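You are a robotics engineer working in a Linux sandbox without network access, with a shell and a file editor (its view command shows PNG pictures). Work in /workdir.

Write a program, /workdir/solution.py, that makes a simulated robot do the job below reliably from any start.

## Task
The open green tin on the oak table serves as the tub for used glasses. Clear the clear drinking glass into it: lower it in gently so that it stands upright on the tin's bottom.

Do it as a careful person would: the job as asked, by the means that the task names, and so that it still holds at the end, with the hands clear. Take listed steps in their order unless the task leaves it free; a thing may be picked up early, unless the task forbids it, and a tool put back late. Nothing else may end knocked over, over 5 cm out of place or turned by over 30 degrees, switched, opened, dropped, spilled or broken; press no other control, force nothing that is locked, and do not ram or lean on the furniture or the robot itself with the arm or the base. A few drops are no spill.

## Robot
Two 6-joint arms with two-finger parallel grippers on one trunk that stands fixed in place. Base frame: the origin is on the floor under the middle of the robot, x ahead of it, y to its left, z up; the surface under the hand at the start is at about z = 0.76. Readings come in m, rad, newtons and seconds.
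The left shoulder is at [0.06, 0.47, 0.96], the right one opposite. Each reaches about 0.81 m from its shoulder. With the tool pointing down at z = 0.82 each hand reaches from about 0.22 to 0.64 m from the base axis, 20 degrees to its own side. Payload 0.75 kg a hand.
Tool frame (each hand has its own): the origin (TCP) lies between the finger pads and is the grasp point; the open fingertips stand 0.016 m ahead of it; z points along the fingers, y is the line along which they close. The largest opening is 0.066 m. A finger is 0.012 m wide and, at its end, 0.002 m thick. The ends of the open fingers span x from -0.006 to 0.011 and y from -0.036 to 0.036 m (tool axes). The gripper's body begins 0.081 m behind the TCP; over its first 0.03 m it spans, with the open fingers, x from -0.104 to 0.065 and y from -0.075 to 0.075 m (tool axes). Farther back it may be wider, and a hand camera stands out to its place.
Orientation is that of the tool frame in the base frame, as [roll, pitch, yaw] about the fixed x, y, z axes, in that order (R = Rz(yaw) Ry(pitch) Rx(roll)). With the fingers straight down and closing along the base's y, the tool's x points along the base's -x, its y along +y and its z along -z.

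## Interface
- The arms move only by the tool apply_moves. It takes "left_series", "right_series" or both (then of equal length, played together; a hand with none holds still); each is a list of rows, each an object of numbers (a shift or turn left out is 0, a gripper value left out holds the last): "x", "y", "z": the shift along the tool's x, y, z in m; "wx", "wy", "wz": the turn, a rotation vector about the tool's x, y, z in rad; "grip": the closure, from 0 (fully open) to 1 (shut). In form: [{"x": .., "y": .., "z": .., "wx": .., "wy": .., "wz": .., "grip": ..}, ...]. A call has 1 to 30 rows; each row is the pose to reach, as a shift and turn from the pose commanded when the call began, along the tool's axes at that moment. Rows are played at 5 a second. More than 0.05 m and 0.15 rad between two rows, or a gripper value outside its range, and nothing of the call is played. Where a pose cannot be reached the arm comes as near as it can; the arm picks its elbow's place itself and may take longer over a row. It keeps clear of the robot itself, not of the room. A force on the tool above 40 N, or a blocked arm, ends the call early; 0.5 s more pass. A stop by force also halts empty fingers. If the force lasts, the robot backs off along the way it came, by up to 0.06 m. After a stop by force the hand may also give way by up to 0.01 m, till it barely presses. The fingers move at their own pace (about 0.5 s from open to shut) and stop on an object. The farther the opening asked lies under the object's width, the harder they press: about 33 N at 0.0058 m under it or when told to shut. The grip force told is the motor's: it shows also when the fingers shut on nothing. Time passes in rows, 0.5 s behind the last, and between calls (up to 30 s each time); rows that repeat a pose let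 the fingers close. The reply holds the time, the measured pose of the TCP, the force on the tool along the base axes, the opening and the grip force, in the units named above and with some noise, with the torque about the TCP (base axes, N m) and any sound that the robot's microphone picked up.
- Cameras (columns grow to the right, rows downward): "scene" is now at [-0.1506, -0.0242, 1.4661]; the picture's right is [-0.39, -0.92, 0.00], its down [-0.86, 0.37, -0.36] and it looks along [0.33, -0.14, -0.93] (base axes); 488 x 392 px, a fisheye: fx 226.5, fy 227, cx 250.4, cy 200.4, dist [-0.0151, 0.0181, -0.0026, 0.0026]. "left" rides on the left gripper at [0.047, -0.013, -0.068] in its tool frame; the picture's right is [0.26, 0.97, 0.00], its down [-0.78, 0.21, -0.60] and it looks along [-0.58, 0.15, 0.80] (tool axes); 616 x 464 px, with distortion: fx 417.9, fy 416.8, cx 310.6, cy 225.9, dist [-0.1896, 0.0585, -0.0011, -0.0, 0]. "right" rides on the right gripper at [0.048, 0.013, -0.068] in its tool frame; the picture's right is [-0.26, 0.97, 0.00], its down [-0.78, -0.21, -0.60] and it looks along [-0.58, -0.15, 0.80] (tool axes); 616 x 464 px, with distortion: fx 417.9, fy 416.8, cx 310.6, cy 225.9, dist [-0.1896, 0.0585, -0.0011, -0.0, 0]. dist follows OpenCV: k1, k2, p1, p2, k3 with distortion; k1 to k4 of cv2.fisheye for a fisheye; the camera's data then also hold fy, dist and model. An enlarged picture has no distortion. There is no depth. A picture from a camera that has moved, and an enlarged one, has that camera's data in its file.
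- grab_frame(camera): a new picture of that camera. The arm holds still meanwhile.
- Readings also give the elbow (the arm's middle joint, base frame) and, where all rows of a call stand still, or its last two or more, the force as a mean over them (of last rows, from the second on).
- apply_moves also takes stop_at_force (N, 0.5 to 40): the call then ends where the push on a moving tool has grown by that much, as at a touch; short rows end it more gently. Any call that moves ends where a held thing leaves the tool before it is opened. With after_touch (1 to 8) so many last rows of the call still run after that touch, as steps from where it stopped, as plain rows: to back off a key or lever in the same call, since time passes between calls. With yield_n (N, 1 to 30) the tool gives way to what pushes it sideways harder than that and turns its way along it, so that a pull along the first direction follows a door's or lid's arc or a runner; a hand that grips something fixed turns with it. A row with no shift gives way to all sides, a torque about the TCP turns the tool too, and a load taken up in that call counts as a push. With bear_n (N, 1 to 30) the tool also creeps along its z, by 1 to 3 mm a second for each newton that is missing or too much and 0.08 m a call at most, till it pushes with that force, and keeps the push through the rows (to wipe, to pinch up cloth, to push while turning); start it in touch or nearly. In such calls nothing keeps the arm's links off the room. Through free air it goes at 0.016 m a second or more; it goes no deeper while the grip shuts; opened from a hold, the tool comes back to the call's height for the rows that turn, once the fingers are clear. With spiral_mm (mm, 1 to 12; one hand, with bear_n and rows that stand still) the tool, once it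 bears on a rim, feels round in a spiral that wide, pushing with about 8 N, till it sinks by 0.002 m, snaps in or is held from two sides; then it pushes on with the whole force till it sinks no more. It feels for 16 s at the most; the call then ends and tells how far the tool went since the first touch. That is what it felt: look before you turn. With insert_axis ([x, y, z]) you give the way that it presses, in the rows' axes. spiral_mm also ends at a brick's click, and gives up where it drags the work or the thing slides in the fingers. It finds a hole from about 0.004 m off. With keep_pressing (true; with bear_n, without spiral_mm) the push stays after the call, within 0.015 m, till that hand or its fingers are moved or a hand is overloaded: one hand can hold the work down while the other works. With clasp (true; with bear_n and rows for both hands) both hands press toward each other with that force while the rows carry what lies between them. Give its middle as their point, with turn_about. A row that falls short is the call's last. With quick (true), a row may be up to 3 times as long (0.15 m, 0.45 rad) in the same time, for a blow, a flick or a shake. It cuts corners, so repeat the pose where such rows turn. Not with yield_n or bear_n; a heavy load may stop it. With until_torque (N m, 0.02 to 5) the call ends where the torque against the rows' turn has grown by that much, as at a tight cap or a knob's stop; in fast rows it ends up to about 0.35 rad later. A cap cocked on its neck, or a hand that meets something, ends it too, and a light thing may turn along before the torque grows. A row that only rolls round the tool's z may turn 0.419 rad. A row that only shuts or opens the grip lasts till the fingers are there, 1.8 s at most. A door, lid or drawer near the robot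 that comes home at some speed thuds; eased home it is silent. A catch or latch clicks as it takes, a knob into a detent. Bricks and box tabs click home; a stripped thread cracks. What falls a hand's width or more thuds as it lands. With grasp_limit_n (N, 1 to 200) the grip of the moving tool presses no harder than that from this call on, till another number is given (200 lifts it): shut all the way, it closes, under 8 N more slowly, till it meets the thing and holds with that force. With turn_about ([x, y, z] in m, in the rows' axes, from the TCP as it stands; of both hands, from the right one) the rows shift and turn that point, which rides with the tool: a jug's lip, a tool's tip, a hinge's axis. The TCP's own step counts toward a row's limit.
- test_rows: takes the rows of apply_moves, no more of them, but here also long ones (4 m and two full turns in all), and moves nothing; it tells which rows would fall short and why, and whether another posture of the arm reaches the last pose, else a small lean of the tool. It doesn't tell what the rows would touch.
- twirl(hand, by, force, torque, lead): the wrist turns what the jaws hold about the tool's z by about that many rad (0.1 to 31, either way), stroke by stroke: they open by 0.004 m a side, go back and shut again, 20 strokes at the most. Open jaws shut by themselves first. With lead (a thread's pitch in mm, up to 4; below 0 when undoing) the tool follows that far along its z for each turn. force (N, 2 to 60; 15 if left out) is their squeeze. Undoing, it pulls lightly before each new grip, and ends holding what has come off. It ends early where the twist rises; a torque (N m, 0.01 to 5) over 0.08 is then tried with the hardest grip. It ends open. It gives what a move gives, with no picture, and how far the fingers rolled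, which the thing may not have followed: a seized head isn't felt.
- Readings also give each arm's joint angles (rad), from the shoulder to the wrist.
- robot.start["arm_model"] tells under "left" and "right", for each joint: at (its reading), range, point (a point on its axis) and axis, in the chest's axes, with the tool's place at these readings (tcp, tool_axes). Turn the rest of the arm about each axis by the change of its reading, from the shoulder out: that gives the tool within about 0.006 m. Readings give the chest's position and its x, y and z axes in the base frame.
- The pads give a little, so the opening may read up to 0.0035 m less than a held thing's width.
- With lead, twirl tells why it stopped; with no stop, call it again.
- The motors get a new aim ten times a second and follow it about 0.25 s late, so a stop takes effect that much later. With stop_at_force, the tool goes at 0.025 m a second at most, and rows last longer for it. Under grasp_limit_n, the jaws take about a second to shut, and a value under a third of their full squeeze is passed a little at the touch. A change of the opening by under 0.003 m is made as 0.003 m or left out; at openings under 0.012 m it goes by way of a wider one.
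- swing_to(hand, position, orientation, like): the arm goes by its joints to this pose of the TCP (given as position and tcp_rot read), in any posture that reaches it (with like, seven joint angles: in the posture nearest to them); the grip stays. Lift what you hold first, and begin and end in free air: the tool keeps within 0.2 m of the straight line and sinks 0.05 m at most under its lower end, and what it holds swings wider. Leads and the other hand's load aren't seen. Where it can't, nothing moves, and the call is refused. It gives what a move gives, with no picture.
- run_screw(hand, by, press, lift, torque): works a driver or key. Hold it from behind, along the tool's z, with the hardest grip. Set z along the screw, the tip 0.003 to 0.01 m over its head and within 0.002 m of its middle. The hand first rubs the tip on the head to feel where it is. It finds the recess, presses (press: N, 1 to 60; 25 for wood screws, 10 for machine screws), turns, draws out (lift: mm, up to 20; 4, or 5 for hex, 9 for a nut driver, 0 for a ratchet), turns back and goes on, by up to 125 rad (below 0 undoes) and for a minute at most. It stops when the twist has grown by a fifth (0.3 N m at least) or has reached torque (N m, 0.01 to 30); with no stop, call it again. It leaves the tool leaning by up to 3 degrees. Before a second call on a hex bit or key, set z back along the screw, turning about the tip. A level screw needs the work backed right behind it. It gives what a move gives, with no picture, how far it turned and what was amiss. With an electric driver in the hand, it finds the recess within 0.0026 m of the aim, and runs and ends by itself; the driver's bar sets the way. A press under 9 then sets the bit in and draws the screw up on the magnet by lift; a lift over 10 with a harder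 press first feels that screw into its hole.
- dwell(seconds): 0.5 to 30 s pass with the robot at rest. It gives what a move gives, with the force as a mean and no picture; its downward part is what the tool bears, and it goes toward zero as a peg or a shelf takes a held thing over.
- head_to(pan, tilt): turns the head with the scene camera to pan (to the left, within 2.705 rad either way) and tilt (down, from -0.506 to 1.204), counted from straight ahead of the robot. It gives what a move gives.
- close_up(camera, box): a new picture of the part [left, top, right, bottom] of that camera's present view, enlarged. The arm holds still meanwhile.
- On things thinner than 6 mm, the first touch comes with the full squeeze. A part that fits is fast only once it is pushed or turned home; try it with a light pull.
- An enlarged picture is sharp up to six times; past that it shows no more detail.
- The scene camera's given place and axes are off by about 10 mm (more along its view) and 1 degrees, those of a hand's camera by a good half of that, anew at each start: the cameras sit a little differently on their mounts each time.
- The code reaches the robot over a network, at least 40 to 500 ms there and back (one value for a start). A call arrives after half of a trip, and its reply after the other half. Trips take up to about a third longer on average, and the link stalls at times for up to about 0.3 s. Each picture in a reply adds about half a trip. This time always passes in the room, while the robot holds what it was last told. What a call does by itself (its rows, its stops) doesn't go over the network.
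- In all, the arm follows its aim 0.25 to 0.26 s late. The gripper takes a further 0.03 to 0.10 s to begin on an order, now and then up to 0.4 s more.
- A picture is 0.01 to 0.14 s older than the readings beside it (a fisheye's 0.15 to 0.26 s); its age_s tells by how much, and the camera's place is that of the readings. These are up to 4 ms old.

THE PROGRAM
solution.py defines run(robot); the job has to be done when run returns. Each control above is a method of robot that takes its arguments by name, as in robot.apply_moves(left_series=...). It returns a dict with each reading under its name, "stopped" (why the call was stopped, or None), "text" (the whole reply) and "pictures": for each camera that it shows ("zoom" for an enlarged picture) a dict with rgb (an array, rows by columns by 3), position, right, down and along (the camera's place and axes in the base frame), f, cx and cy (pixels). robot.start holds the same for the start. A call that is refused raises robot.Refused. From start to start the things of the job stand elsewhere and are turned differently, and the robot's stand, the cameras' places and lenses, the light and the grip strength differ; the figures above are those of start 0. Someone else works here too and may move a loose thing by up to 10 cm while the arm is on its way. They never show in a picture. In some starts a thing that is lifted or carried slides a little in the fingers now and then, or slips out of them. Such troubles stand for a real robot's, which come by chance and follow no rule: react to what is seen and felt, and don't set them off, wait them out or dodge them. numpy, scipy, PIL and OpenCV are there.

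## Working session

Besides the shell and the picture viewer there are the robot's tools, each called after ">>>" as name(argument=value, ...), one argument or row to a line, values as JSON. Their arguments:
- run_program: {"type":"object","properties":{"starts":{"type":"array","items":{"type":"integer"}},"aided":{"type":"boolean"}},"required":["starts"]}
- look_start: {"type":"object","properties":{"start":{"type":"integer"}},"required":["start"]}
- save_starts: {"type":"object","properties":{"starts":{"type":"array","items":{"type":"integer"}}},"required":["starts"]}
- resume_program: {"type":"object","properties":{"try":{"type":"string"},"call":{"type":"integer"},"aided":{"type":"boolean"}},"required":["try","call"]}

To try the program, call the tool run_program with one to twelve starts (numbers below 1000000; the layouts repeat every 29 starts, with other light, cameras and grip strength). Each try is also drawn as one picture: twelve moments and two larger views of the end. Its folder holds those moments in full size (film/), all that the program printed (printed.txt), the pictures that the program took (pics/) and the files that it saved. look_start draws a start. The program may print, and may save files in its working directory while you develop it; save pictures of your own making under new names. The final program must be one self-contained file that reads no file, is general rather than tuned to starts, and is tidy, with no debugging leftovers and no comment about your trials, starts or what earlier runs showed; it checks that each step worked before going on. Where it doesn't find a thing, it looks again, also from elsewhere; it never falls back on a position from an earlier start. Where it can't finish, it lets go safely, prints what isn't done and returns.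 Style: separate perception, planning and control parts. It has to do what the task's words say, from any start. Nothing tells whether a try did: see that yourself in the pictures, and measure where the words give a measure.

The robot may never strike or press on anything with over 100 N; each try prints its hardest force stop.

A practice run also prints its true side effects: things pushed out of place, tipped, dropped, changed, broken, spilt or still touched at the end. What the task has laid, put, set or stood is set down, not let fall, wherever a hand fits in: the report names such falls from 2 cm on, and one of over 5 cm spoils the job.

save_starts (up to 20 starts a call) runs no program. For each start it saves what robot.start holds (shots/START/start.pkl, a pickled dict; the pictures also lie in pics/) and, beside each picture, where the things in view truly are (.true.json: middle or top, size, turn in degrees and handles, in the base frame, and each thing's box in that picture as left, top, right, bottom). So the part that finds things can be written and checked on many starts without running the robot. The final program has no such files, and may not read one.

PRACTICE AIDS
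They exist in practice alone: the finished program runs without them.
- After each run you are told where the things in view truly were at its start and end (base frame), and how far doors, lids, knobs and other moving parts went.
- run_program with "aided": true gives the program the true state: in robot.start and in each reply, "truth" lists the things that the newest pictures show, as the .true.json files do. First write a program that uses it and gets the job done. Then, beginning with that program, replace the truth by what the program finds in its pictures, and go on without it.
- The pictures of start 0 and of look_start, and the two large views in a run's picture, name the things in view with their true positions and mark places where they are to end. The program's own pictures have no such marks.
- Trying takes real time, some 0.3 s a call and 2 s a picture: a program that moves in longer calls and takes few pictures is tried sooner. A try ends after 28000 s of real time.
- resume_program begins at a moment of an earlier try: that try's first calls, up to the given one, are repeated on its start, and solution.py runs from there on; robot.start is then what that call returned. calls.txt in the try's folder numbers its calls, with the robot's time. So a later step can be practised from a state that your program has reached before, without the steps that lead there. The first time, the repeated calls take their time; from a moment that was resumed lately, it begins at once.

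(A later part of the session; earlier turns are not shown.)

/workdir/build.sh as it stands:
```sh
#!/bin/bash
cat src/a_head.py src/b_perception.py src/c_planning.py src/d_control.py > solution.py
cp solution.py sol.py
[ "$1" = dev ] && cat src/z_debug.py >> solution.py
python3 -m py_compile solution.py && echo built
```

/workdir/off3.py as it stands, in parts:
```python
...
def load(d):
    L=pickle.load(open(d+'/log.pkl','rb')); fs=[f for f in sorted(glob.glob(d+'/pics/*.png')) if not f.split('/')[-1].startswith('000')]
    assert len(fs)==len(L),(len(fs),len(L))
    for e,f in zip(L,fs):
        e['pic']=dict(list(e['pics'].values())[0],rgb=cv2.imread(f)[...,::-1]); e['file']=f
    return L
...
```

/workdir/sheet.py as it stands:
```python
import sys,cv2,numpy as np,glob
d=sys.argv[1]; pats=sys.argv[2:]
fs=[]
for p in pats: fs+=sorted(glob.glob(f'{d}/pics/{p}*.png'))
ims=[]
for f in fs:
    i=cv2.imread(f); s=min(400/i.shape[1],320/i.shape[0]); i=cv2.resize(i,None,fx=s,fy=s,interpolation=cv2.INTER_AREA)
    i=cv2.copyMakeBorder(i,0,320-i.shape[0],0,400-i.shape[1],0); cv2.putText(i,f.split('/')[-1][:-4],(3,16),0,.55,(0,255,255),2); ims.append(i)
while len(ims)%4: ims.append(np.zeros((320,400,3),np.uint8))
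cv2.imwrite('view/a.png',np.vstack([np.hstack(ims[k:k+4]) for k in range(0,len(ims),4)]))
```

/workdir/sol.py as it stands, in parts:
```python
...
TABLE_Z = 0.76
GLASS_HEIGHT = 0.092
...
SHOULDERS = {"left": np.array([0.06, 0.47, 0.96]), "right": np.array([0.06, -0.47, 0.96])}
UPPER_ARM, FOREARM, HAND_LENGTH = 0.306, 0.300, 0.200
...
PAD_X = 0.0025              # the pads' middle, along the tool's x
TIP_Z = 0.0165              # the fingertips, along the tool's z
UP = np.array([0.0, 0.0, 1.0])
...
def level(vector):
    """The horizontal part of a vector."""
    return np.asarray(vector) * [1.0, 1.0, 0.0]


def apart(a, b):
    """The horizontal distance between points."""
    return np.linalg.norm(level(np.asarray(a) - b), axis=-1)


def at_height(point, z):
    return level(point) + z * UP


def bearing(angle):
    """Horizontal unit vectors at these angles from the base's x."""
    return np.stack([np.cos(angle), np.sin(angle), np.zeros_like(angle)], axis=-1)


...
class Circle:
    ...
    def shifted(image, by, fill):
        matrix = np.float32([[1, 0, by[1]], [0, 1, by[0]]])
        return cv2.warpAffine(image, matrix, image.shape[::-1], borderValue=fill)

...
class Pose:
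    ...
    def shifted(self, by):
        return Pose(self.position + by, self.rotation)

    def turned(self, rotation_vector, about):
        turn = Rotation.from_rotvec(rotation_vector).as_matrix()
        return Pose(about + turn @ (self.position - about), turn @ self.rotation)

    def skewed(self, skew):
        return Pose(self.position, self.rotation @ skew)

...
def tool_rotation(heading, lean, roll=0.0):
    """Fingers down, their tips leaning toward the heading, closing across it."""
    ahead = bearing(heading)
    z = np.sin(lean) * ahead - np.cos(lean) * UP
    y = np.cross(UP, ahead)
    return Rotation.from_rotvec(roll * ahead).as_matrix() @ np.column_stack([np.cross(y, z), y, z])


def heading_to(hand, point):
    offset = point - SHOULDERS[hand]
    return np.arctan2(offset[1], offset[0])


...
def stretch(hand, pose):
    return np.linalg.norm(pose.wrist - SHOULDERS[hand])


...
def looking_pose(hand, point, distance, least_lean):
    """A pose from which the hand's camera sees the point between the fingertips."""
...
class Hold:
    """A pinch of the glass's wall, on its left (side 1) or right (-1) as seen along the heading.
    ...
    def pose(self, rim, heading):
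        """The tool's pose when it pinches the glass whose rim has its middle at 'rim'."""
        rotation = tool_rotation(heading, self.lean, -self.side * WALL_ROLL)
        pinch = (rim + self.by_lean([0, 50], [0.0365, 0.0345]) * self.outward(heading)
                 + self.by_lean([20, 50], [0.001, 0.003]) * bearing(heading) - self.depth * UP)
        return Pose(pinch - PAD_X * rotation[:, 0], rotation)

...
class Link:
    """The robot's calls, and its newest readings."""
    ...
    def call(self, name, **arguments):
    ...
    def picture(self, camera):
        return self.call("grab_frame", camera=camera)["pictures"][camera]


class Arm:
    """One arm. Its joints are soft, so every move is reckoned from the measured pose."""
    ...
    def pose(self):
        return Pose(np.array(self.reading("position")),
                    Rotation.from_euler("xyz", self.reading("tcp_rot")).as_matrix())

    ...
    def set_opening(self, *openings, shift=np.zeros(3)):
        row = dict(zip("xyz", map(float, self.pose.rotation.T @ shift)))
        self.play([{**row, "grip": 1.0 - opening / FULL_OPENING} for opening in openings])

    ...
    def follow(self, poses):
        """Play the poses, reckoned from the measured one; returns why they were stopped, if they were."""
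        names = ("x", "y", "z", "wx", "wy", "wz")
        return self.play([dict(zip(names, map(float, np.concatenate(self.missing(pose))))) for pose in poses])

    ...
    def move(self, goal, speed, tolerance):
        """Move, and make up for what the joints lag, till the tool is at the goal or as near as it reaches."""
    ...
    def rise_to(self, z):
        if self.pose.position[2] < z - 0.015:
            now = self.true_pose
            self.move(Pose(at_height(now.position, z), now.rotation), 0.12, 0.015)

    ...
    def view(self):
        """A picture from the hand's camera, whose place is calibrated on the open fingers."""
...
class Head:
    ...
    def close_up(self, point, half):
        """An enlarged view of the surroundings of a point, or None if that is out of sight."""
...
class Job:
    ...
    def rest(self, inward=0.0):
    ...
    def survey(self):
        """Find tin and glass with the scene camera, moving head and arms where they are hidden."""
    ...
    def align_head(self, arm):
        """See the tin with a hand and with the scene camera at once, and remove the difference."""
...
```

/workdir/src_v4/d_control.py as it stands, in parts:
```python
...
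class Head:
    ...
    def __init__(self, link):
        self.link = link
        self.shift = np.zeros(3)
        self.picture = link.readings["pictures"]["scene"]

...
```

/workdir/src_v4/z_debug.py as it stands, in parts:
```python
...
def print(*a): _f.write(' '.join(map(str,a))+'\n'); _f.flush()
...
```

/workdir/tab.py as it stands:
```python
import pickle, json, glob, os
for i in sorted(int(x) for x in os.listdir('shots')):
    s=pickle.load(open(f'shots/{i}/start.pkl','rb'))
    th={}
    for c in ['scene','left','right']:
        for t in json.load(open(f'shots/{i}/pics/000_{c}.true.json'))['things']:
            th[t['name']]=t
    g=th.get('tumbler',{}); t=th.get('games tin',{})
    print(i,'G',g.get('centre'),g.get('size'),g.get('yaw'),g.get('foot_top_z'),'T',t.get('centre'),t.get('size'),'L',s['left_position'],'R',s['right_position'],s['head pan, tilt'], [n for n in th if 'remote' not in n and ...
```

View /workdir/view/a.png

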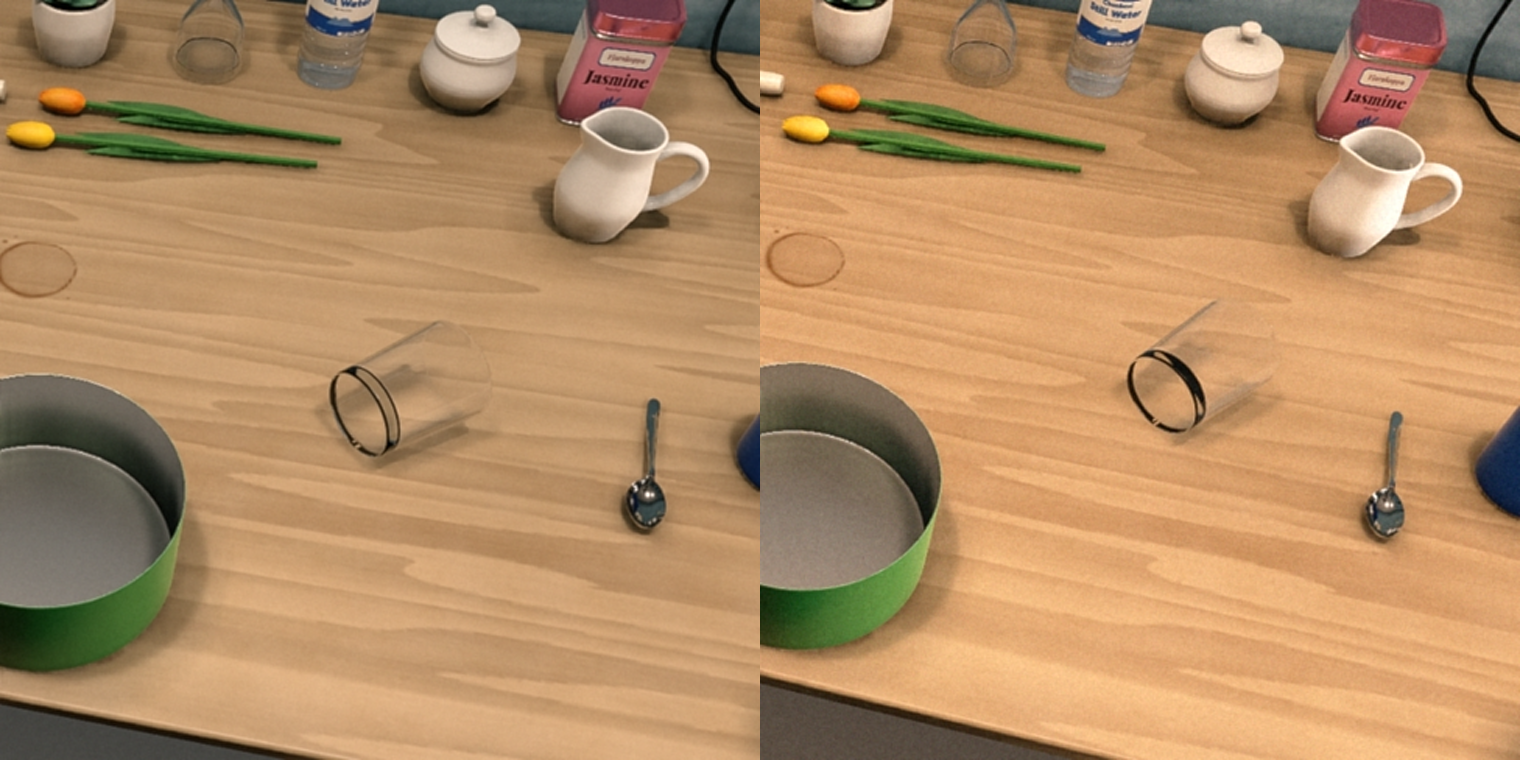

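```bash
cd /workdir; cat kin.py; python3 - <<'E'
import pickle,numpy as np
s=pickle.load(open('shots/0/start.pkl','rb'))
for h in ('left','right'):
    m=s['arm_model'][h]
    print({k:v for k,v in m.items() if k!='joints'})
    for j in m.get('joints',[]): print(j)
E
python3 tab.py | head -30
```

```text
import numpy as np, pickle
s=pickle.load(open('shots/0/start.pkl','rb'))
for h in ('left','right'):
    m=s['arm_model'][h]; P=np.array(m['point']); t=np.array(m['tcp'])
    print(h,np.linalg.norm(P[3]-P[1]),np.linalg.norm(P[5]-P[3]),np.linalg.norm(t-P[5]),np.linalg.norm(P[5]-P[1]))
    a=P[3]-P[1]; b=P[5]-P[3]
    ang=np.arccos(a@b/np.linalg.norm(a)/np.linalg.norm(b)); print('bend',ang,'joint',m['at'][3])
import json,os
for i in range(29):
    th={}
    for c in ['scene','left','right']:
        for t in json.load(open(f'shots/{i}/pics/000_{c}.true.json'))['things']: th[t['name']]=t
    g=np.array(th['tumbler']['centre'][:2]);t=np.array(th['games tin']['centre'][:2])
    L=np.array([.06,.47]);R=np.array([.06,-.47])
    print(i,'R: g %.3f t %.3f  L: g %.3f t %.3f  g-t %.3f'%tuple(np.linalg.norm(v) for v in(g-R,t-R,g-L,t-L,g-t)))
{'at': [0.72187, 0.18378, 0.0, 1.43239, 0.0, 1.53921, 0.71942], 'range': [[-3.05433, 3.05433], [-1.81514, 1.22173], [0.0, 0.0], [0.03491, 3.10669], [-3.05433, 3.05433], [-1.8326, 2.19911], [-3.05433, 3.05433]], 'point': [[0.06, 0.47, -0.0481], [0.06, 0.47, 0.0], [0.06, 0.47, 0.0], [0.1451, 0.3951, 0.2841], [0.2951, 0.2631, 0.275], [0.37, 0.1971, 0.2705], [0.369, 0.198, 0.1657]], 'axis': [[0.0, 0.0, -1.0], [0.6608, 0.7506, 0.0], [0.0, 0.0, 0.0], [0.6608, 0.7506, 0.0], [-0.7498, 0.6601, 0.0453], [0.6608, 0.7506, -0.0001], [0.0103, -0.009, 0.9999]], 'slides': [False, False, False, False, False, False, False], 'tcp': [0.368, 0.1989, 0.0707], 'tool_axes':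 [[-1.0, 0.0016, 0.0096], [0.0017, 1.0, 0.009], [-0.0095, 0.009, -0.9999]]}
{'at': [0.92607, 0.39549, 0.0, 1.12382, 0.00227, 1.63782, 0.9245], 'range': [[-3.05433, 3.05433], [-1.81514, 1.22173], [0.0, 0.0], [0.03491, 3.10669], [-3.05433, 3.05433], [-1.8326, 2.19911], [-3.05433, 3.05433]], 'point': [[0.06, -0.47, -0.048], [0.06, -0.47, 0.0], [0.06, -0.47, 0.0], [0.1625, -0.3337, 0.2539], [0.2825, -0.1741, 0.2642], [0.3425, -0.0942, 0.2694], [0.3414, -0.0954, 0.1646]], 'axis': [[0.0, 0.0, 1.0], [-0.7993, 0.6009, 0.0], [0.0, 0.0, 0.0], [-0.7993, 0.6009, 0.0], [0.6001, 0.7982, 0.0515], [-0.7994, 0.6008, 0.0023], [-0.0111, -0.011, -0.9999]], 'slides': [False, False, False, False, False, False, False], 'tcp': [0.3404, -0.0964, 0.0696], 'tool_axes': [[-0.9999, -0.001, 0.0103], [-0.0011, 0.9999, -0.011], [-0.0103, -0.011, -0.9999]]}
0 G [0.324, -0.087, 0.806] [0.08, 0.078, 0.092] 30.0 [0.76, 0.852] T [0.419, 0.112, 0.802] [0.196, 0.196, 0.085] L [0.368, 0.1989, 1.0308] R [0.3403, -0.0963, 1.0296] [-0.405, 1.201] ['left table drawer', 'sponge', 'lid']
1 G [0.369, -0.14, 0.806] [0.08, 0.078, 0.092] 65.0 [0.76, 0.852] T [0.365, 0.073, 0.802] [0.196, 0.196, 0.085] L [0.3326, 0.1206, 1.0304] R [0.316, -0.1597, 1.1117] [0.309, 1.201] []
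2 G [0.705, -0.156, 0.806] [0.08, 0.078, 0.092] 67.0 [0.76, 0.852] T [0.683, 0.189, 0.802] [0.196, 0.196, 0.085] L [0.354, 0.224, 1.0771] R [0.3504, -0.688, 1.0201] [-0.328, 0.794] []
3 G [0.343, -0.101, 0.806] [0.08, 0.078, 0.092] 2.0 [0.76, 0.852] T [0.408, 0.141, 0.802] [0.196, 0.196, 0.085] L [0.3384, 0.2453, 1.0763] R [0.2765, -0.0881, 1.0847] [0.108, 1.201] []
4 G [0.503, -0.138, 0.806] [0.08, 0.078, 0.092] 89.0 [0.76, 0.852] T [0.44, 0.14, 0.802] [0.196, 0.196, 0.085] L [0.3235, 0.1448, 1.0313] R [0.2843, -0.0579, 1.0883] [0.4, 0.991] []
5 G [0.441, -0.165, 0.806] [0.08, 0.078, 0.092] 11.0 [0.76, 0.852] T [0.459, 0.137, 0.802] [0.196, 0.196, 0.085] L [0.3009, 0.1873, 1.1074] R [0.2655, -0.1153, 1.0944] [-0.133, 0.71] []
6 G [0.53, -0.152, 0.806] [0.08, 0.078, 0.092] -177.0 [0.76, 0.852] T [0.355, 0.044, 0.802] [0.196, 0.196, 0.085] L [0.2791, 0.0805, 1.0968] R [0.3243, -0.1419, 1.0305] [0.431, 0.979] []
7 G [0.412, -0.205, 0.806] [0.08, 0.078, 0.092] 41.0 [0.76, 0.852] T [0.379, 0.091, 0.802] [0.196, 0.196, 0.085] L [0.3268, 0.137, 1.0311] R [0.2679, -0.112, 1.0652] [0.251, 1.145] ['lid', 'sponge', 'coaster']
8 G [0.49, -0.137, 0.806] [0.08, 0.078, 0.092] -10.0 [0.76, 0.852] T [0.416, 0.081, 0.802] [0.196, 0.196, 0.085] L [0.32, 0.1526, 1.0308] R [0.3175, -0.1565, 1.0313] [0.262, 1.19] ['right table drawer', 'teaspoon']
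9 G [0.439, -0.094, 0.806] [0.08, 0.078, 0.092] 50.0 [0.76, 0.852] T [0.459, 0.149, 0.802] [0.196, 0.196, 0.085] L [0.4, 0.2613, 1.0308] R [0.2777, -0.0845, 1.0912] [-0.007, 0.476] ['sponge']
10 G [0.299, -0.15, 0.806] [0.08, 0.078, 0.092] 57.0 [0.76, 0.852] T [0.425, 0.091, 0.802] [0.196, 0.196, 0.085] L [0.3326, 0.1216, 1.0305] R [0.2682, -0.1108, 1.0645] [-0.41, 1.201] []
11 G [0.447, -0.094, 0.806] [0.08, 0.078, 0.092] -1.0 [0.76, 0.852] T [0.338, 0.098, 0.802] [0.196, 0.196, 0.085] L [0.3076, 0.1752, 1.1011] R [0.3329, -0.1205, 1.031] [0.614, 1.073] ['teaspoon', 'mug']
12 G [0.275, -0.166, 0.806] [0.08, 0.078, 0.092] -100.0 [0.76, 0.852] T [0.38, 0.084, 0.802] [0.196, 0.196, 0.085] L [0.3126, 0.1674, 1.0935] R [0.3118, -0.1678, 1.0536] [0.26, 1.121] ['teaspoon']
13 G [0.425, -0.175, 0.806] [0.08, 0.078, 0.092] 115.0 [0.76, 0.852] T [0.449, 0.076, 0.802] [0.196, 0.196, 0.085] L [0.3218, 0.1494, 1.0315] R [0.2672, -0.1133, 1.0811] [0.464, 0.817] []
14 G [0.656, -0.142, 0.806] [0.08, 0.078, 0.092] 3.0 [0.76, 0.852] T [0.681, 0.235, 0.802] [0.196, 0.196, 0.085] L [0.352, 0.2266, 1.0609] R [0.3644, -0.6724, 1.0795] [0.271, 0.571] []
15 G [0.675, -0.151, 0.806] [0.08, 0.078, 0.092] 40.0 [0.76, 0.852] T [0.681, 0.223, 0.802] [0.196, 0.196, 0.085] L [0.3488, 0.2312, 1.0867] R [0.3585, -0.6764, 1.0241] [0.346, 0.775] []
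16 G [0.455, -0.692, 0.806] [0.08, 0.078, 0.092] -149.0 [0.76, 0.852] T [0.621, -0.446, 0.802] [0.196, 0.196, 0.085] L [0.2898, -0.0131, 1.0282] R [0.4097, -0.4358, 1.0834] [-0.555, 0.878] []
17 G [0.509, -0.225, 0.806] [0.08, 0.078, 0.092] 13.0 [0.76, 0.852] T [0.318, 0.058, 0.802] [0.196, 0.196, 0.085] L [0.3332, 0.1216, 1.0308] R [0.3687, -0.1968, 1.0309] [-0.269, 0.817] []
18 G [0.423, -0.165, 0.806] [0.08, 0.078, 0.092] 103.0 [0.76, 0.852] T [0.371, 0.129, 0.802] [0.196, 0.196, 0.085] L [0.3657, 0.2027, 1.031] R [0.2698, -0.107, 1.089] [0.264, 0.738] ['lid', 'sponge', 'coaster']
19 G [0.386, -0.124, 0.806] [0.08, 0.078, 0.092] -7.0 [0.76, 0.852] T [0.469, 0.146, 0.802] [0.196, 0.196, 0.085] L [0.3124, 0.1661, 1.0909] R [0.3303, -0.1272, 1.0302] [0.34, 0.541] ['teaspoon']
20 G [0.38, -0.151, 0.806] [0.08, 0.078, 0.092] 99.0 [0.76, 0.852] T [0.419, 0.091, 0.802] [0.196, 0.196, 0.085] L [0.3692, 0.1965, 1.0314] R [0.3313, -0.1247, 1.0307] [-0.267, 0.78] ['left table drawer']
21 G [0.422, -0.108, 0.806] [0.08, 0.078, 0.092] -170.0 [0.76, 0.852] T [0.374, 0.066, 0.802] [0.196, 0.196, 0.085] L [0.3325, 0.1227, 1.0305] R [0.2662, -0.1145, 1.0975] [-0.307, 1.201] []
22 G [0.42, -0.075, 0.806] [0.08, 0.078, 0.092] -172.0 [0.76, 0.852] T [0.361, 0.146, 0.802] [0.196, 0.196, 0.085] L [0.3036, 0.1822, 1.0935] R [0.2798, -0.075, 1.094] [-0.253, 1.147] []
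23 G [0.308, -0.175, 0.806] [0.08, 0.078, 0.092] 49.0 [0.76, 0.852] T [0.361, 0.072, 0.802] [0.196, 0.196, 0.085] L [0.3386, 0.1046, 1.0299] R [0.3142, -0.1632, 1.107] [0.063, 1.042] ['sponge']
24 G [0.641, 0.344, 0.806] [0.08, 0.078, 0.092] 49.0 [0.76, 0.852] T [0.542, 0.641, 0.802] [0.196, 0.196, 0.085] L [0.344, 0.41, 1.075] R [0.396, -0.4694, 1.0368] [0.396, 0.796] []
25 G [0.293, -0.212, 0.806] [0.08, 0.078, 0.092] 144.0 [0.76, 0.852] T [0.399, 0.012, 0.802] [0.196, 0.196, 0.085] L [0.3461, 0.0756, 1.0291] R [0.3145, -0.1641, 1.0892] [-0.009, 1.201] []
26 G [0.391, -0.656, 0.806] [0.08, 0.078, 0.092] -100.0 [0.76, 0.852] T [0.612, -0.405, 0.802] [0.196, 0.196, 0.085] L [0.3965, 0.4703, 1.0753] R [0.347, -0.4032, 1.0802] [-0.995, 0.784] []
27 G [0.344, -0.122, 0.806] [0.08, 0.078, 0.092] 151.0 [0.76, 0.852] T [0.401, 0.115, 0.802] [0.196, 0.196, 0.085] L [0.2633, 0.1228, 1.0864] R [0.2665, -0.1141, 1.0989] [0.515, 1.148] ['teaspoon']
28 G [0.327, -0.083, 0.806] [0.08, 0.078, 0.092] -131.0 [0.76, 0.852] T [0.328, 0.12, 0.802] [0.196, 0.196, 0.085] L [0.3416, 0.2411, 1.0699] R [0.3439, -0.0849, 1.0305] [-0.429, 1.061] ['sponge', 'lid']
29 G [0.324, -0.087, 0.806] [0.08, 0.078, 0.092] 30.0 [0.76, 0.852] T [0.419, 0.112, 0.802] [0.196, 0.196, 0.085] L [0.3724, 0.2463, 1.0663] R [0.3372, -0.1077, 1.0298] [0.188, 0.826] ['lid', 'left table drawer', 'sponge']Traceback (most recent call last):
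  File "/workdir/tab.py", line 9, in <module>
    print(i,'G',g.get('centre'),g.get('size'),g.get('yaw'),g.get('foot_top_z'),'T',t.get('centre'),t.get('size'),'L',s['left_position'],'R',s['right_position'],s['head pan, tilt'], [n for n in th if 'remote' not in n and n not in('tumbler','games tin')])
    ~~~~~^^^^^^^^^^^^^^^^^^^^^^^^^^^^^^^^^^^^^^^^^^^^^^^^^^^^^^^^^^^^^^^^^^^^^^^^^^^^^^^^^^^^^^^^^^^^^^^^^^^^^^^^^^^^^^^^^^^^^^^^^^^^^^^^^^^^^^^^^^^^^^^^^^^^^^^^^^^^^^^^^^^^^^^^^^^^^^^^^^^^^^^^^^^^^^^^^^^^^^^^^^^^^^^^^^^^^^^^^^^^^^^^^^^^^^^^^^^^^^^^^^^^^
BrokenPipeError: [Errno 32] Broken pipe
```

```bash
cd /workdir; cat > feas.py <<'E'
from sol import *
import warnings; warnings.simplefilter('ignore')
def wrist_angles(hand,pose):
    span=pose.wrist-SHOULDERS[hand]; length=np.linalg.norm(span)
    cosine=(FOREARM**2+length**2-UPPER_ARM**2)/(2*FOREARM*length)
    slope=np.arcsin(span[2]/length)-np.arccos(np.clip(cosine,-1,1))
    fore=tool_rotation(heading_to(hand,pose.wrist),np.pi/2+slope)
    return Rotation.from_matrix(fore.T@pose.rotation).as_euler('ZYZ')
CORN=np.array([[x,y,-0.081] for x in(-0.104,0.065) for y in(-.075,.075)]+[[0,.04,.016],[0,-.04,.016]])
def best(c,az,flips,leans):
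    out=bearing(az); mouth=at_height(c+0.046*out,0.80); rv=np.cross(UP,out)*np.radians(86.5); opts=[]
    for hand in SHOULDERS:
      if apart(mouth,SHOULDERS[hand])>0.76: continue
      for lean in leans:
        for side in(1,-1):
          h=Hold(hand,np.radians(lean),side,np.eye(3))
          for b in np.radians(np.arange(-60,61,15)):
            p0=h.pose(mouth,az+b).turned(rv,mouth)
            if p0.position[2]<0.79 or stretch(hand,p0)>0.56: continue
            for fl in flips:
              p=p0.turned(np.pi*fl*p0.rotation[:,2],p0.position)
              low=(p.position+CORN@p.rotation.T)[:,2].min()-TABLE_Z
              if low<0.015: continue
              r,pi,w=wrist_angles(hand,p)
              if pi<0.35 or pi>2.1 or abs(r)>2.0 or abs(w)>2.8: continue
              opts.append((lean+0.1*abs(np.degrees(b))+5*fl,hand[0],lean,side,round(np.degrees(b)),fl,round(low*1000),np.degrees([r,pi,w]).round()))
    return min(opts,key=lambda o:o[0]) if opts else None
if __name__=='__main__':
  for flips,leans in (((0,),(30,35,40,45,50)),((0,1),(30,35,40,45,50)),((1,),(30,35,40,45,50))):
    print(flips)
    for c in ([.32,-.15],[.42,-.15],[.516,-.151],[.55,-.25],[.62,-.15],[.45,0]):
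        print(c,' '.join('%s%d%s'%(o[1],o[2],'f' if o[5] else ' ') if o else ' -- ' for o in (best(np.array(c+[0.8]),np.radians(a),flips,leans) for a in range(-180,180,20))))
  for a in range(-180,180,40): print(a,best(np.array([.45,-.15,0.8]),np.radians(a),(0,1),(30,35,40,45,50)))
E
python3 feas.py
```

```text
(0,)
[0.32, -0.15] r40  r40  r45  r45  r40  r40  r40  r40  r40  r40  r45  l50  l40  l40  l40  r40  l40  l40 
[0.42, -0.15] r40  r40  r50  r40  r40  r40  r40  r40  r40   --   --   --  l50  l40  l45  r40  r40  l40 
[0.516, -0.151] r40  r40  r45  r40  r40  r40  r40  r50   --   --   --   --   --   --   --  r40  r40  r40 
[0.55, -0.25] r40  r45  r40  r40  r40  r40  r40  r50   --   --   --   --   --   --  r50  r40  r40  r40 
[0.62, -0.15] r40  r45  r45  r40  r40  r50   --   --   --   --   --   --   --   --   --   --  r40  r40 
[0.45, 0] l40  l40  r45  r45  r40  r40  r40  r50   --   --   --  l50  l40  l40  l40  l45  l45  l40 
(0, 1)
[0.32, -0.15] r30f r30f r45  r45  r30f r30f r30f r30f r30f r30f r45  l50  l30f l30f l30f r30f l30f l30f
[0.42, -0.15] r30f r35f r50  r40  r30f r30f r30f r30f r40   --   --   --  l50  l30f l30f r30f r30f l30f
[0.516, -0.151] r30f r35f r40f r30f r30f r30f r30f r50   --   --   --   --   --   --   --  r35f r30f r30f
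[0.55, -0.25] r30f r45  r35f r30f r30f r30f r30f r50   --   --   --   --   --   --  r50  r30f r30f r30f
[0.62, -0.15] r30f r30f r30f r30f r30f r30f  --   --   --   --   --   --   --   --   --   --  r30f r30f
[0.45, 0] l30f l30f r35f r35f r30f r30f r30f r50   --   --   --  l50  l30f l30f l30f l35f l35f l30f
(1,)
[0.32, -0.15] r30f r30f r40f r40f r30f r30f r30f r30f r30f r30f r45f  --  l30f l30f l30f r30f l30f l30f
[0.42, -0.15] r30f r35f r45f r35f r30f r30f r30f r30f r40f  --   --   --   --  l30f l30f r30f r30f l30f
[0.516, -0.151] r30f r35f r40f r30f r30f r30f r30f  --   --   --   --   --   --   --   --  r35f r30f r30f
[0.55, -0.25] r30f r40f r35f r30f r30f r30f r30f  --   --   --   --   --   --   --  r50f r30f r30f r30f
[0.62, -0.15] r30f r30f r30f r30f r30f r30f  --   --   --   --   --   --   --   --   --   --  r30f r30f
[0.45, 0] l30f l30f r35f r35f r30f r30f r30f  --   --   --   --   --  l30f l30f l30f l35f l35f l30f
-180 (np.float64(35.0), 'r', 30, 1, 0, 1, 25, array([-114.,   44.,  154.]))
-140 (np.float64(53.0), 'r', 50, 1, 30, 0, 22, array([-100.,   23.,  -99.]))
-100 (np.float64(35.0), 'r', 30, 1, 0, 1, 25, array([  83.,   52., -134.]))
-60 (np.float64(35.0), 'r', 30, -1, 0, 1, 25, array([  60.,   72., -135.]))
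-20 (np.float64(54.5), 'r', 50, 1, 45, 0, 21, array([52., 81.,  1.]))
20 None
60 None
100 (np.float64(36.5), 'l', 30, 1, 15, 1, 19, array([-75.,  27.,  74.]))
140 (np.float64(35.0), 'r', 30, 1, 0, 1, 25, array([-61.,  71., 136.]))
```

```bash
cd /workdir; cat > exp4.py <<'E'

def run(robot):
    link=Link(robot); f=open('out.txt','w')
    def P(*a): print(*a,file=f,flush=True)
    def truth(cam='scene'):
        r=link.call('grab_frame',camera=cam)
        return next((t for t in r.get('truth',[]) if t['name']=='tumbler'),None)
    t=truth(); P(t); c=np.array(t['centre']); az=np.radians(t['yaw']-90); out=bearing(az)
    arm=Arm(link,'right'); mouth=at_height(c+0.046*out,0.80)
    arm.move(looking_pose('right',c,0.23,0.0),0.24,0.02); truth('right')
    h=np.arctan2(-out[1],-out[0]); 
    pivot=at_height(c-0.046*out,TABLE_Z)
    R=Rotation.from_rotvec(np.radians(10)*np.cross(bearing(heading_to('right',mouth)),UP)).as_matrix()@tool_rotation(h,np.radians(15))
    def at(tip): return Pose(tip-R@np.array([PAD_X,0,TIP_Z]),R)
    bias=np.array([-0.005,0.005,-0.003])
    start=at_height(mouth,TABLE_Z+0.06)+0.025*out+bias
    arm.move(at(start+0.08*UP),0.12,0.01); truth('right')
    arm.set_opening(0.028)
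    arm.move(at(start-0.015*UP),0.08,0.006); arm.move(at(start),0.05,0.003); P('start',arm.pose.position,arm.bearing_down,truth('right'))
    rows=[at(start-0.012*out),at(start-0.024*out)]
    for th in np.radians(np.arange(45,106,6)):
        rows.append(at(pivot+bias+0.118*(np.cos(th)*out+np.sin(th)*UP)-0.013*UP-(0.003+0.012*(th-0.68))*out))
    P(arm.follow(rows[:6]),arm.pose.position,rows[5].position,truth('right'))
    P(arm.follow(rows[6:]),arm.pose.position,rows[-1].position,truth('right'))
    arm.rise_to(0.97); P(truth('right'))
E
cat sol.py exp4.py > solution.py
```

```text
(no output)
```

>>> resume_program(
  try="024_start127",
  call=37,
  aided=true,
)

```text
start 127: the program ran to its end; ended at 89 s after 19 calls; force stops 0; side effects: tumbler was dropped, not set down; picture: runs/026_start127/film.png
truly, at the start (base frame, m): tumbler middle [0.447, -0.094, 0.806], turned -1.0 degrees; games tin middle [0.338, 0.098, 0.802], turned 40.0 degrees; remote power key middle [0.473, 0.372, 0.784], slid to -0.0 (shut 0.0, open 0.002); teaspoon middle [0.513, -0.34, 0.767], turned 170.0 degrees; remote louder key middle [0.507, 0.37, 0.784], slid to -0.0 (shut 0.0, open 0.002); remote channel key middle [0.507, 0.39, 0.784], slid to -0.0 (shut 0.0, open 0.002); remote quieter key middle [0.531, 0.37, 0.784], slid to -0.0 (shut 0.0, open 0.002); remote mute key middle [0.531, 0.39, 0.784], slid to -0.0 (shut 0.0, open 0.002); television remote middle [0.542, 0.38, 0.772], turned -180.0 degrees
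truly, at the end (base frame, m): tumbler middle [0.474, -0.058, 0.806], turned -4.0 degrees; games tin middle [0.338, 0.098, 0.802], turned 40.0 degrees; teaspoon middle [0.513, -0.34, 0.767], turned 170.0 degrees; lid middle [0.37, 0.65, 0.777], turned 90.0 degrees; remote power key middle [0.473, 0.372, 0.784], slid to -0.0 (shut 0.0, open 0.002); remote channel key middle [0.507, 0.39, 0.784], slid to -0.0 (shut 0.0, open 0.002); remote louder key middle [0.507, 0.37, 0.784], slid to -0.0 (shut 0.0, open 0.002); remote mute key middle [0.531, 0.39, 0.784], slid to -0.0 (shut 0.0, open 0.002); remote quieter key middle [0.531, 0.37, 0.784], slid to -0.0 (shut 0.0, open 0.002); mug middle [0.523, -0.459, 0.807], turned -120.0 degrees; television remote middle [0.542, 0.38, 0.772], turned -180.0 degrees; milk jug middle [0.79, -0.33, 0.81], turned -90.0 degrees
truly, parts that move: remote power key slides from 0 (shut) to 2 (open) mm: -0 at the start, -0 to -0 on the way, -0 at the end; remote louder key slides from 0 (shut) to 2 (open) mm: -0 at the start, -0 to -0 on the way, -0 at the end; remote channel key slides from 0 (shut) to 2 (open) mm: -0 at the start, -0 to -0 on the way, -0 at the end; remote quieter key slides from 0 (shut) to 2 (open) mm: -0 at the start, -0 to -0 on the way, -0 at the end; remote mute key slides from 0 (shut) to 2 (open) mm: -0 at the start, -0 to -0 on the way, -0 at the end
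```

```bash
cd /workdir; cat runs/026_start127/out.txt; ls runs/026_start127/pics | grep png | tr '\n' ' '; python3 sheet.py runs/026_start127 '*right'
```

```text
{'name': 'tumbler', 'centre': [0.516, -0.151, 0.798], 'size': [0.08, 0.078, 0.092], 'yaw': 37.0, 'tilt': 87, 'foot_top_z': [0.74, 0.855]}
start [ 0.5531 -0.2059  0.833 ] -8.28733216674108 {'name': 'tumbler', 'centre': [0.516, -0.151, 0.798], 'size': [0.08, 0.078, 0.092], 'yaw': 37.0, 'tilt': 87, 'foot_top_z': [0.74, 0.855]}
None [ 0.5156 -0.1474  0.871 ] [ 0.50934744 -0.14856483  0.86550942] {'name': 'tumbler', 'centre': [0.502, -0.126, 0.811], 'size': [0.08, 0.078, 0.092], 'yaw': -15.0, 'tilt': 62, 'foot_top_z': [0.741, 0.881]}
None [ 0.4524 -0.0747  0.8837] [ 0.45343402 -0.07436521  0.87434989] {'name': 'tumbler', 'centre': [0.474, -0.058, 0.806], 'size': [0.08, 0.078, 0.092], 'yaw': -4.0, 'tilt': 0, 'foot_top_z': [0.76, 0.852]}
{'name': 'tumbler', 'centre': [0.474, -0.058, 0.806], 'size': [0.08, 0.078, 0.092], 'yaw': -4.0, 'tilt': 0, 'foot_top_z': [0.76, 0.852]}
049_scene.png 051_right.png 054_right.png 062_right.png 065_right.png 067_right.png 071_right.png 
```

View /workdir/view/a.png

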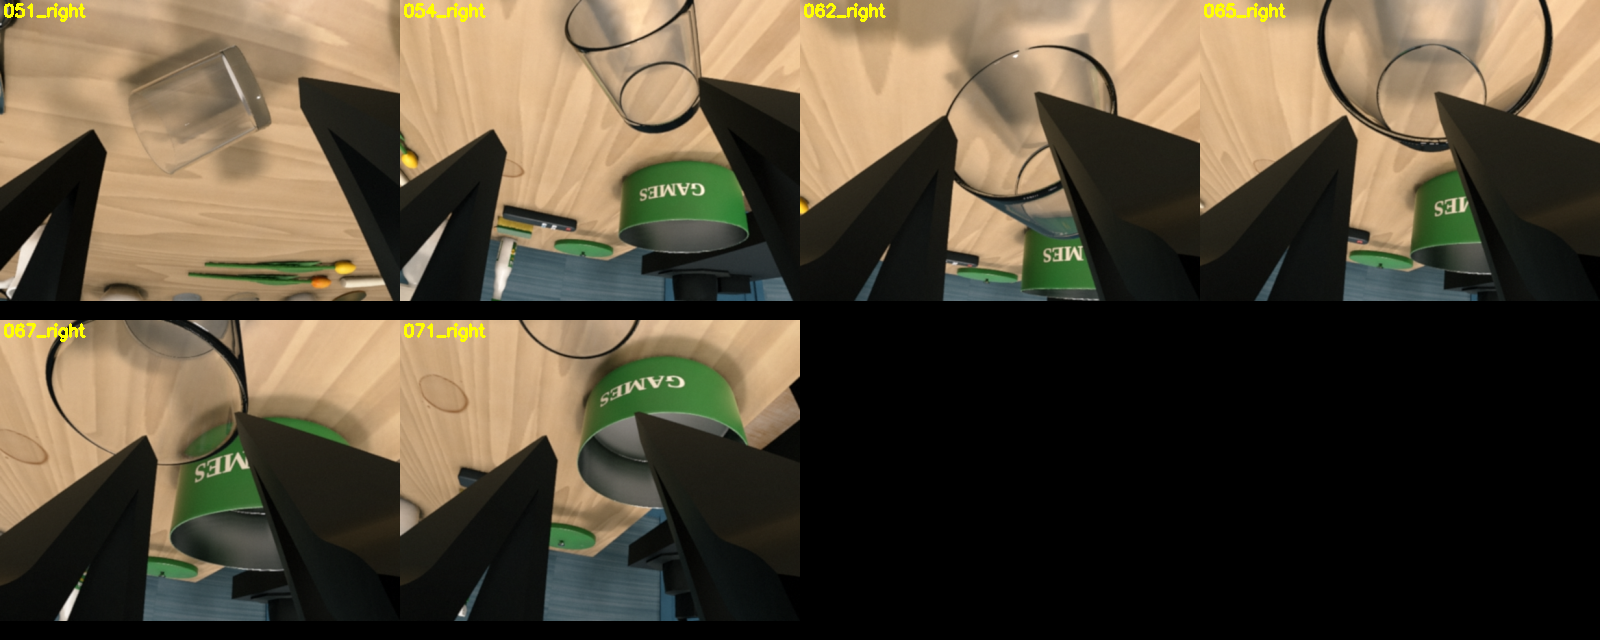

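```bash
cd /workdir; tail -4 runs/026_start127/calls.txt; sed -i 's/self.picture = link.readings\["pictures"\]\["scene"\]/self.picture = None         # the wide view since the head last turned/' src/d_control.py; ./build.sh dev
```

```text
53 84.7 s grab_frame
54 87.0 s apply_moves
55 88.3 s apply_moves
56 88.7 s grab_frame
built
```

>>> resume_program(
  try="026_start127",
  call=55,
  aided=true,
)

```text
start 127: the program ran to its end; ended at 188 s after 67 calls; force stops 0; side effects: none; picture: runs/027_start127/film.png
truly, at the start (base frame, m): tumbler middle [0.447, -0.094, 0.806], turned -1.0 degrees; games tin middle [0.338, 0.098, 0.802], turned 40.0 degrees; remote power key middle [0.473, 0.372, 0.784], slid to -0.0 (shut 0.0, open 0.002); teaspoon middle [0.513, -0.34, 0.767], turned 170.0 degrees; remote louder key middle [0.507, 0.37, 0.784], slid to -0.0 (shut 0.0, open 0.002); remote channel key middle [0.507, 0.39, 0.784], slid to -0.0 (shut 0.0, open 0.002); remote quieter key middle [0.531, 0.37, 0.784], slid to -0.0 (shut 0.0, open 0.002); remote mute key middle [0.531, 0.39, 0.784], slid to -0.0 (shut 0.0, open 0.002); television remote middle [0.542, 0.38, 0.772], turned -180.0 degrees
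truly, at the end (base frame, m): tumbler middle [0.323, 0.093, 0.81], turned -31.0 degrees; games tin middle [0.338, 0.098, 0.802], turned 40.0 degrees; lid middle [0.37, 0.65, 0.777], turned 90.0 degrees; remote power key middle [0.473, 0.372, 0.784], slid to -0.0 (shut 0.0, open 0.002); mug middle [0.523, -0.459, 0.807], turned -120.0 degrees; remote channel key middle [0.507, 0.39, 0.784], slid to -0.0 (shut 0.0, open 0.002); mug middle [0.523, -0.62, 0.807], turned -70.0 degrees; remote louder key middle [0.507, 0.37, 0.784], slid to -0.0 (shut 0.0, open 0.002); remote mute key middle [0.531, 0.39, 0.784], slid to -0.0 (shut 0.0, open 0.002); teaspoon middle [0.513, -0.34, 0.767], turned 170.0 degrees; remote quieter key middle [0.531, 0.37, 0.784], slid to -0.0 (shut 0.0, open 0.002); television remote middle [0.542, 0.38, 0.772], turned -180.0 degrees
truly, parts that move: remote power key slides from 0 (shut) to 2 (open) mm: -0 at the start, -0 to -0 on the way, -0 at the end; remote louder key slides from 0 (shut) to 2 (open) mm: -0 at the start, -0 to -0 on the way, -0 at the end; remote channel key slides from 0 (shut) to 2 (open) mm: -0 at the start, -0 to -0 on the way, -0 at the end; remote quieter key slides from 0 (shut) to 2 (open) mm: -0 at the start, -0 to -0 on the way, -0 at the end; remote mute key slides from 0 (shut) to 2 (open) mm: -0 at the start, -0 to -0 on the way, -0 at the end
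```

```bash
cd /workdir
cat > exp5.py <<'E'

import pickle
LIP=np.hypot(GLASS_HEIGHT,2*0.037)
def pushing(points,way):
    """hand and poses"""
    opts=[]
    for hand in SHOULDERS:
        h0=heading_to(hand,points[0]); sign=1 if way@bearing(h0)>-0.2 else -1
        base=tool_rotation(np.arctan2(sign*way[1],sign*way[0]),sign*np.radians(15))
        for extra in np.radians(np.arange(0,46,2.5)):
            R=Rotation.from_rotvec(extra*np.cross(bearing(h0),UP)).as_matrix()@base
            poses=[Pose(p-R@[PAD_X,0,-0.006],R) for p in points]
            if max(stretch(hand,p) for p in poses)<0.56:
                opts.append((extra-R[:,2]@way,hand,poses,np.degrees(extra),np.degrees(np.arcsin(R[:,2]@way)))); break
    return min(opts,key=lambda o:o[0])[1:] if opts else None
def run(robot):
    job=Job(robot); link=job.head.link; f=open('out.txt','w'); LOG=[]
    def P(*a): print(*a,file=f,flush=True)
    T={}
    _c=link.call
    def call(name,**k):
        r=_c(name,**k); T.update({t['name']:t for t in r.get('truth',[])}); return r
    link.call=call
    def truth():
        job.head.picture=link.picture('scene'); return np.array(T['tumbler']['centre']),T['tumbler']
    job.survey(); job.align_head(job.arms['right']); job.survey()
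    bias=level(job.tin-T['games tin']['centre'])*0.5; P('bias',bias)
    rng=np.random.default_rng(int(job.glass[0]*1e6)); a0=rng.uniform(0,6.28)
    def push(points,way,tag):
        o=pushing(points,way)
        if not o: P(tag,'no reach'); return False
        hand,poses,extra,hook=o; arm=job.arms[hand]
        arm.move(poses[0].shifted(0.09*UP),0.2,0.015); 
        if tag=='right': 
            v=arm.view(); LOG.append(dict(kind='over',pic=v.data,shift=v.position-v.data['position'],truth=dict(T['tumbler']),out=-way,pose=(arm.pose.position,arm.pose.rotation)))
        arm.set_opening(0.028)
        arm.move(poses[0].shifted(-0.008*UP),0.1,0.006); arm.move(poses[0],0.05,0.004)
        st=arm.follow([p.skewed(arm.skew) for p in poses[1:]])
        job.rest(); P(tag,hand,'extra %.0f hook %.0f'%(extra,hook),st); return True
    try:
      for k in range(7):
        c,t=truth(); tin=np.array(T['games tin']['centre'])
        if t['tilt']<10:
            for j in range(20):
                a0+=2.4; out=bearing(a0); e=c+0.13*out
                if apart(e,tin)>0.18 and apart(c-0.07*out,tin)>0.14 and min(e[0],(c-0.03*out)[0])>min(job.glass[0]+0.02,0.34) and e[0]<0.75: break
            foot=at_height(c+0.035*out,TABLE_Z)+bias
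            pts=[foot+LIP*(np.cos(a)*out+np.sin(a)*UP)-0.006*out for a in np.radians(np.arange(129,68,-8))]
            if not push([pts[0]-0.02*out]+pts+[pts[-1]+0.03*UP],out,'knock'): continue
            link.call('dwell',seconds=2); c,t=truth()
        if t['tilt']<60: P('not lying',t); continue
        if c[2]<0.79: P('lost',t); break
        o=bearing(np.radians(t['yaw']-90)); out=o if o@out>0 else -o
        P('lying',c,'az %.0f'%np.degrees(np.arctan2(out[1],out[0])))
        v=job.head.close_up(c+[rng.uniform(-.08,.08),rng.uniform(-.08,.08),0.05],0.24)
        LOG.append(dict(kind='scene',pic=v.data,shift=job.head.shift.copy(),truth=dict(T['tumbler']),out=out,bias=2*bias))
        hand=min(SHOULDERS,key=lambda h:apart(c,SHOULDERS[h])); arm=job.arms[hand]
        arm.move(looking_pose(hand,c+bias,0.23,0.0),0.24,0.02); v=arm.view()
        LOG.append(dict(kind='far',pic=v.data,shift=v.position-v.data['position'],truth=dict(T['tumbler']),out=out,pose=(arm.pose.position,arm.pose.rotation)))
        foot=at_height(c-0.046*out,TABLE_Z)+bias
        pts=[foot+LIP*(np.cos(a)*out+np.sin(a)*UP)-(0.003+0.012*(a-0.68))*out for a in np.radians(np.arange(39,100,6))]
        pts=[pts[0]+0.03*out,pts[0]+0.015*out]+pts+[pts[-1]-0.012*out+0.003*UP,pts[-1]-0.02*out+0.012*UP]
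        o=pushing(pts,-out)
        if o and o[0]!=hand: job.rest()
        push(pts,-out,'right'); c2,t=truth(); P('   ->',c2,'tilt',t['tilt'],'along %.3f across %.3f'%((c-c2)@out,(c-c2)@np.cross(UP,out)))
    except Setback as e: P('Setback',e)
    pickle.dump(LOG,open('lying.pkl','wb'))
E
cat sol.py exp5.py > solution.py
```

```text
(no output)
```

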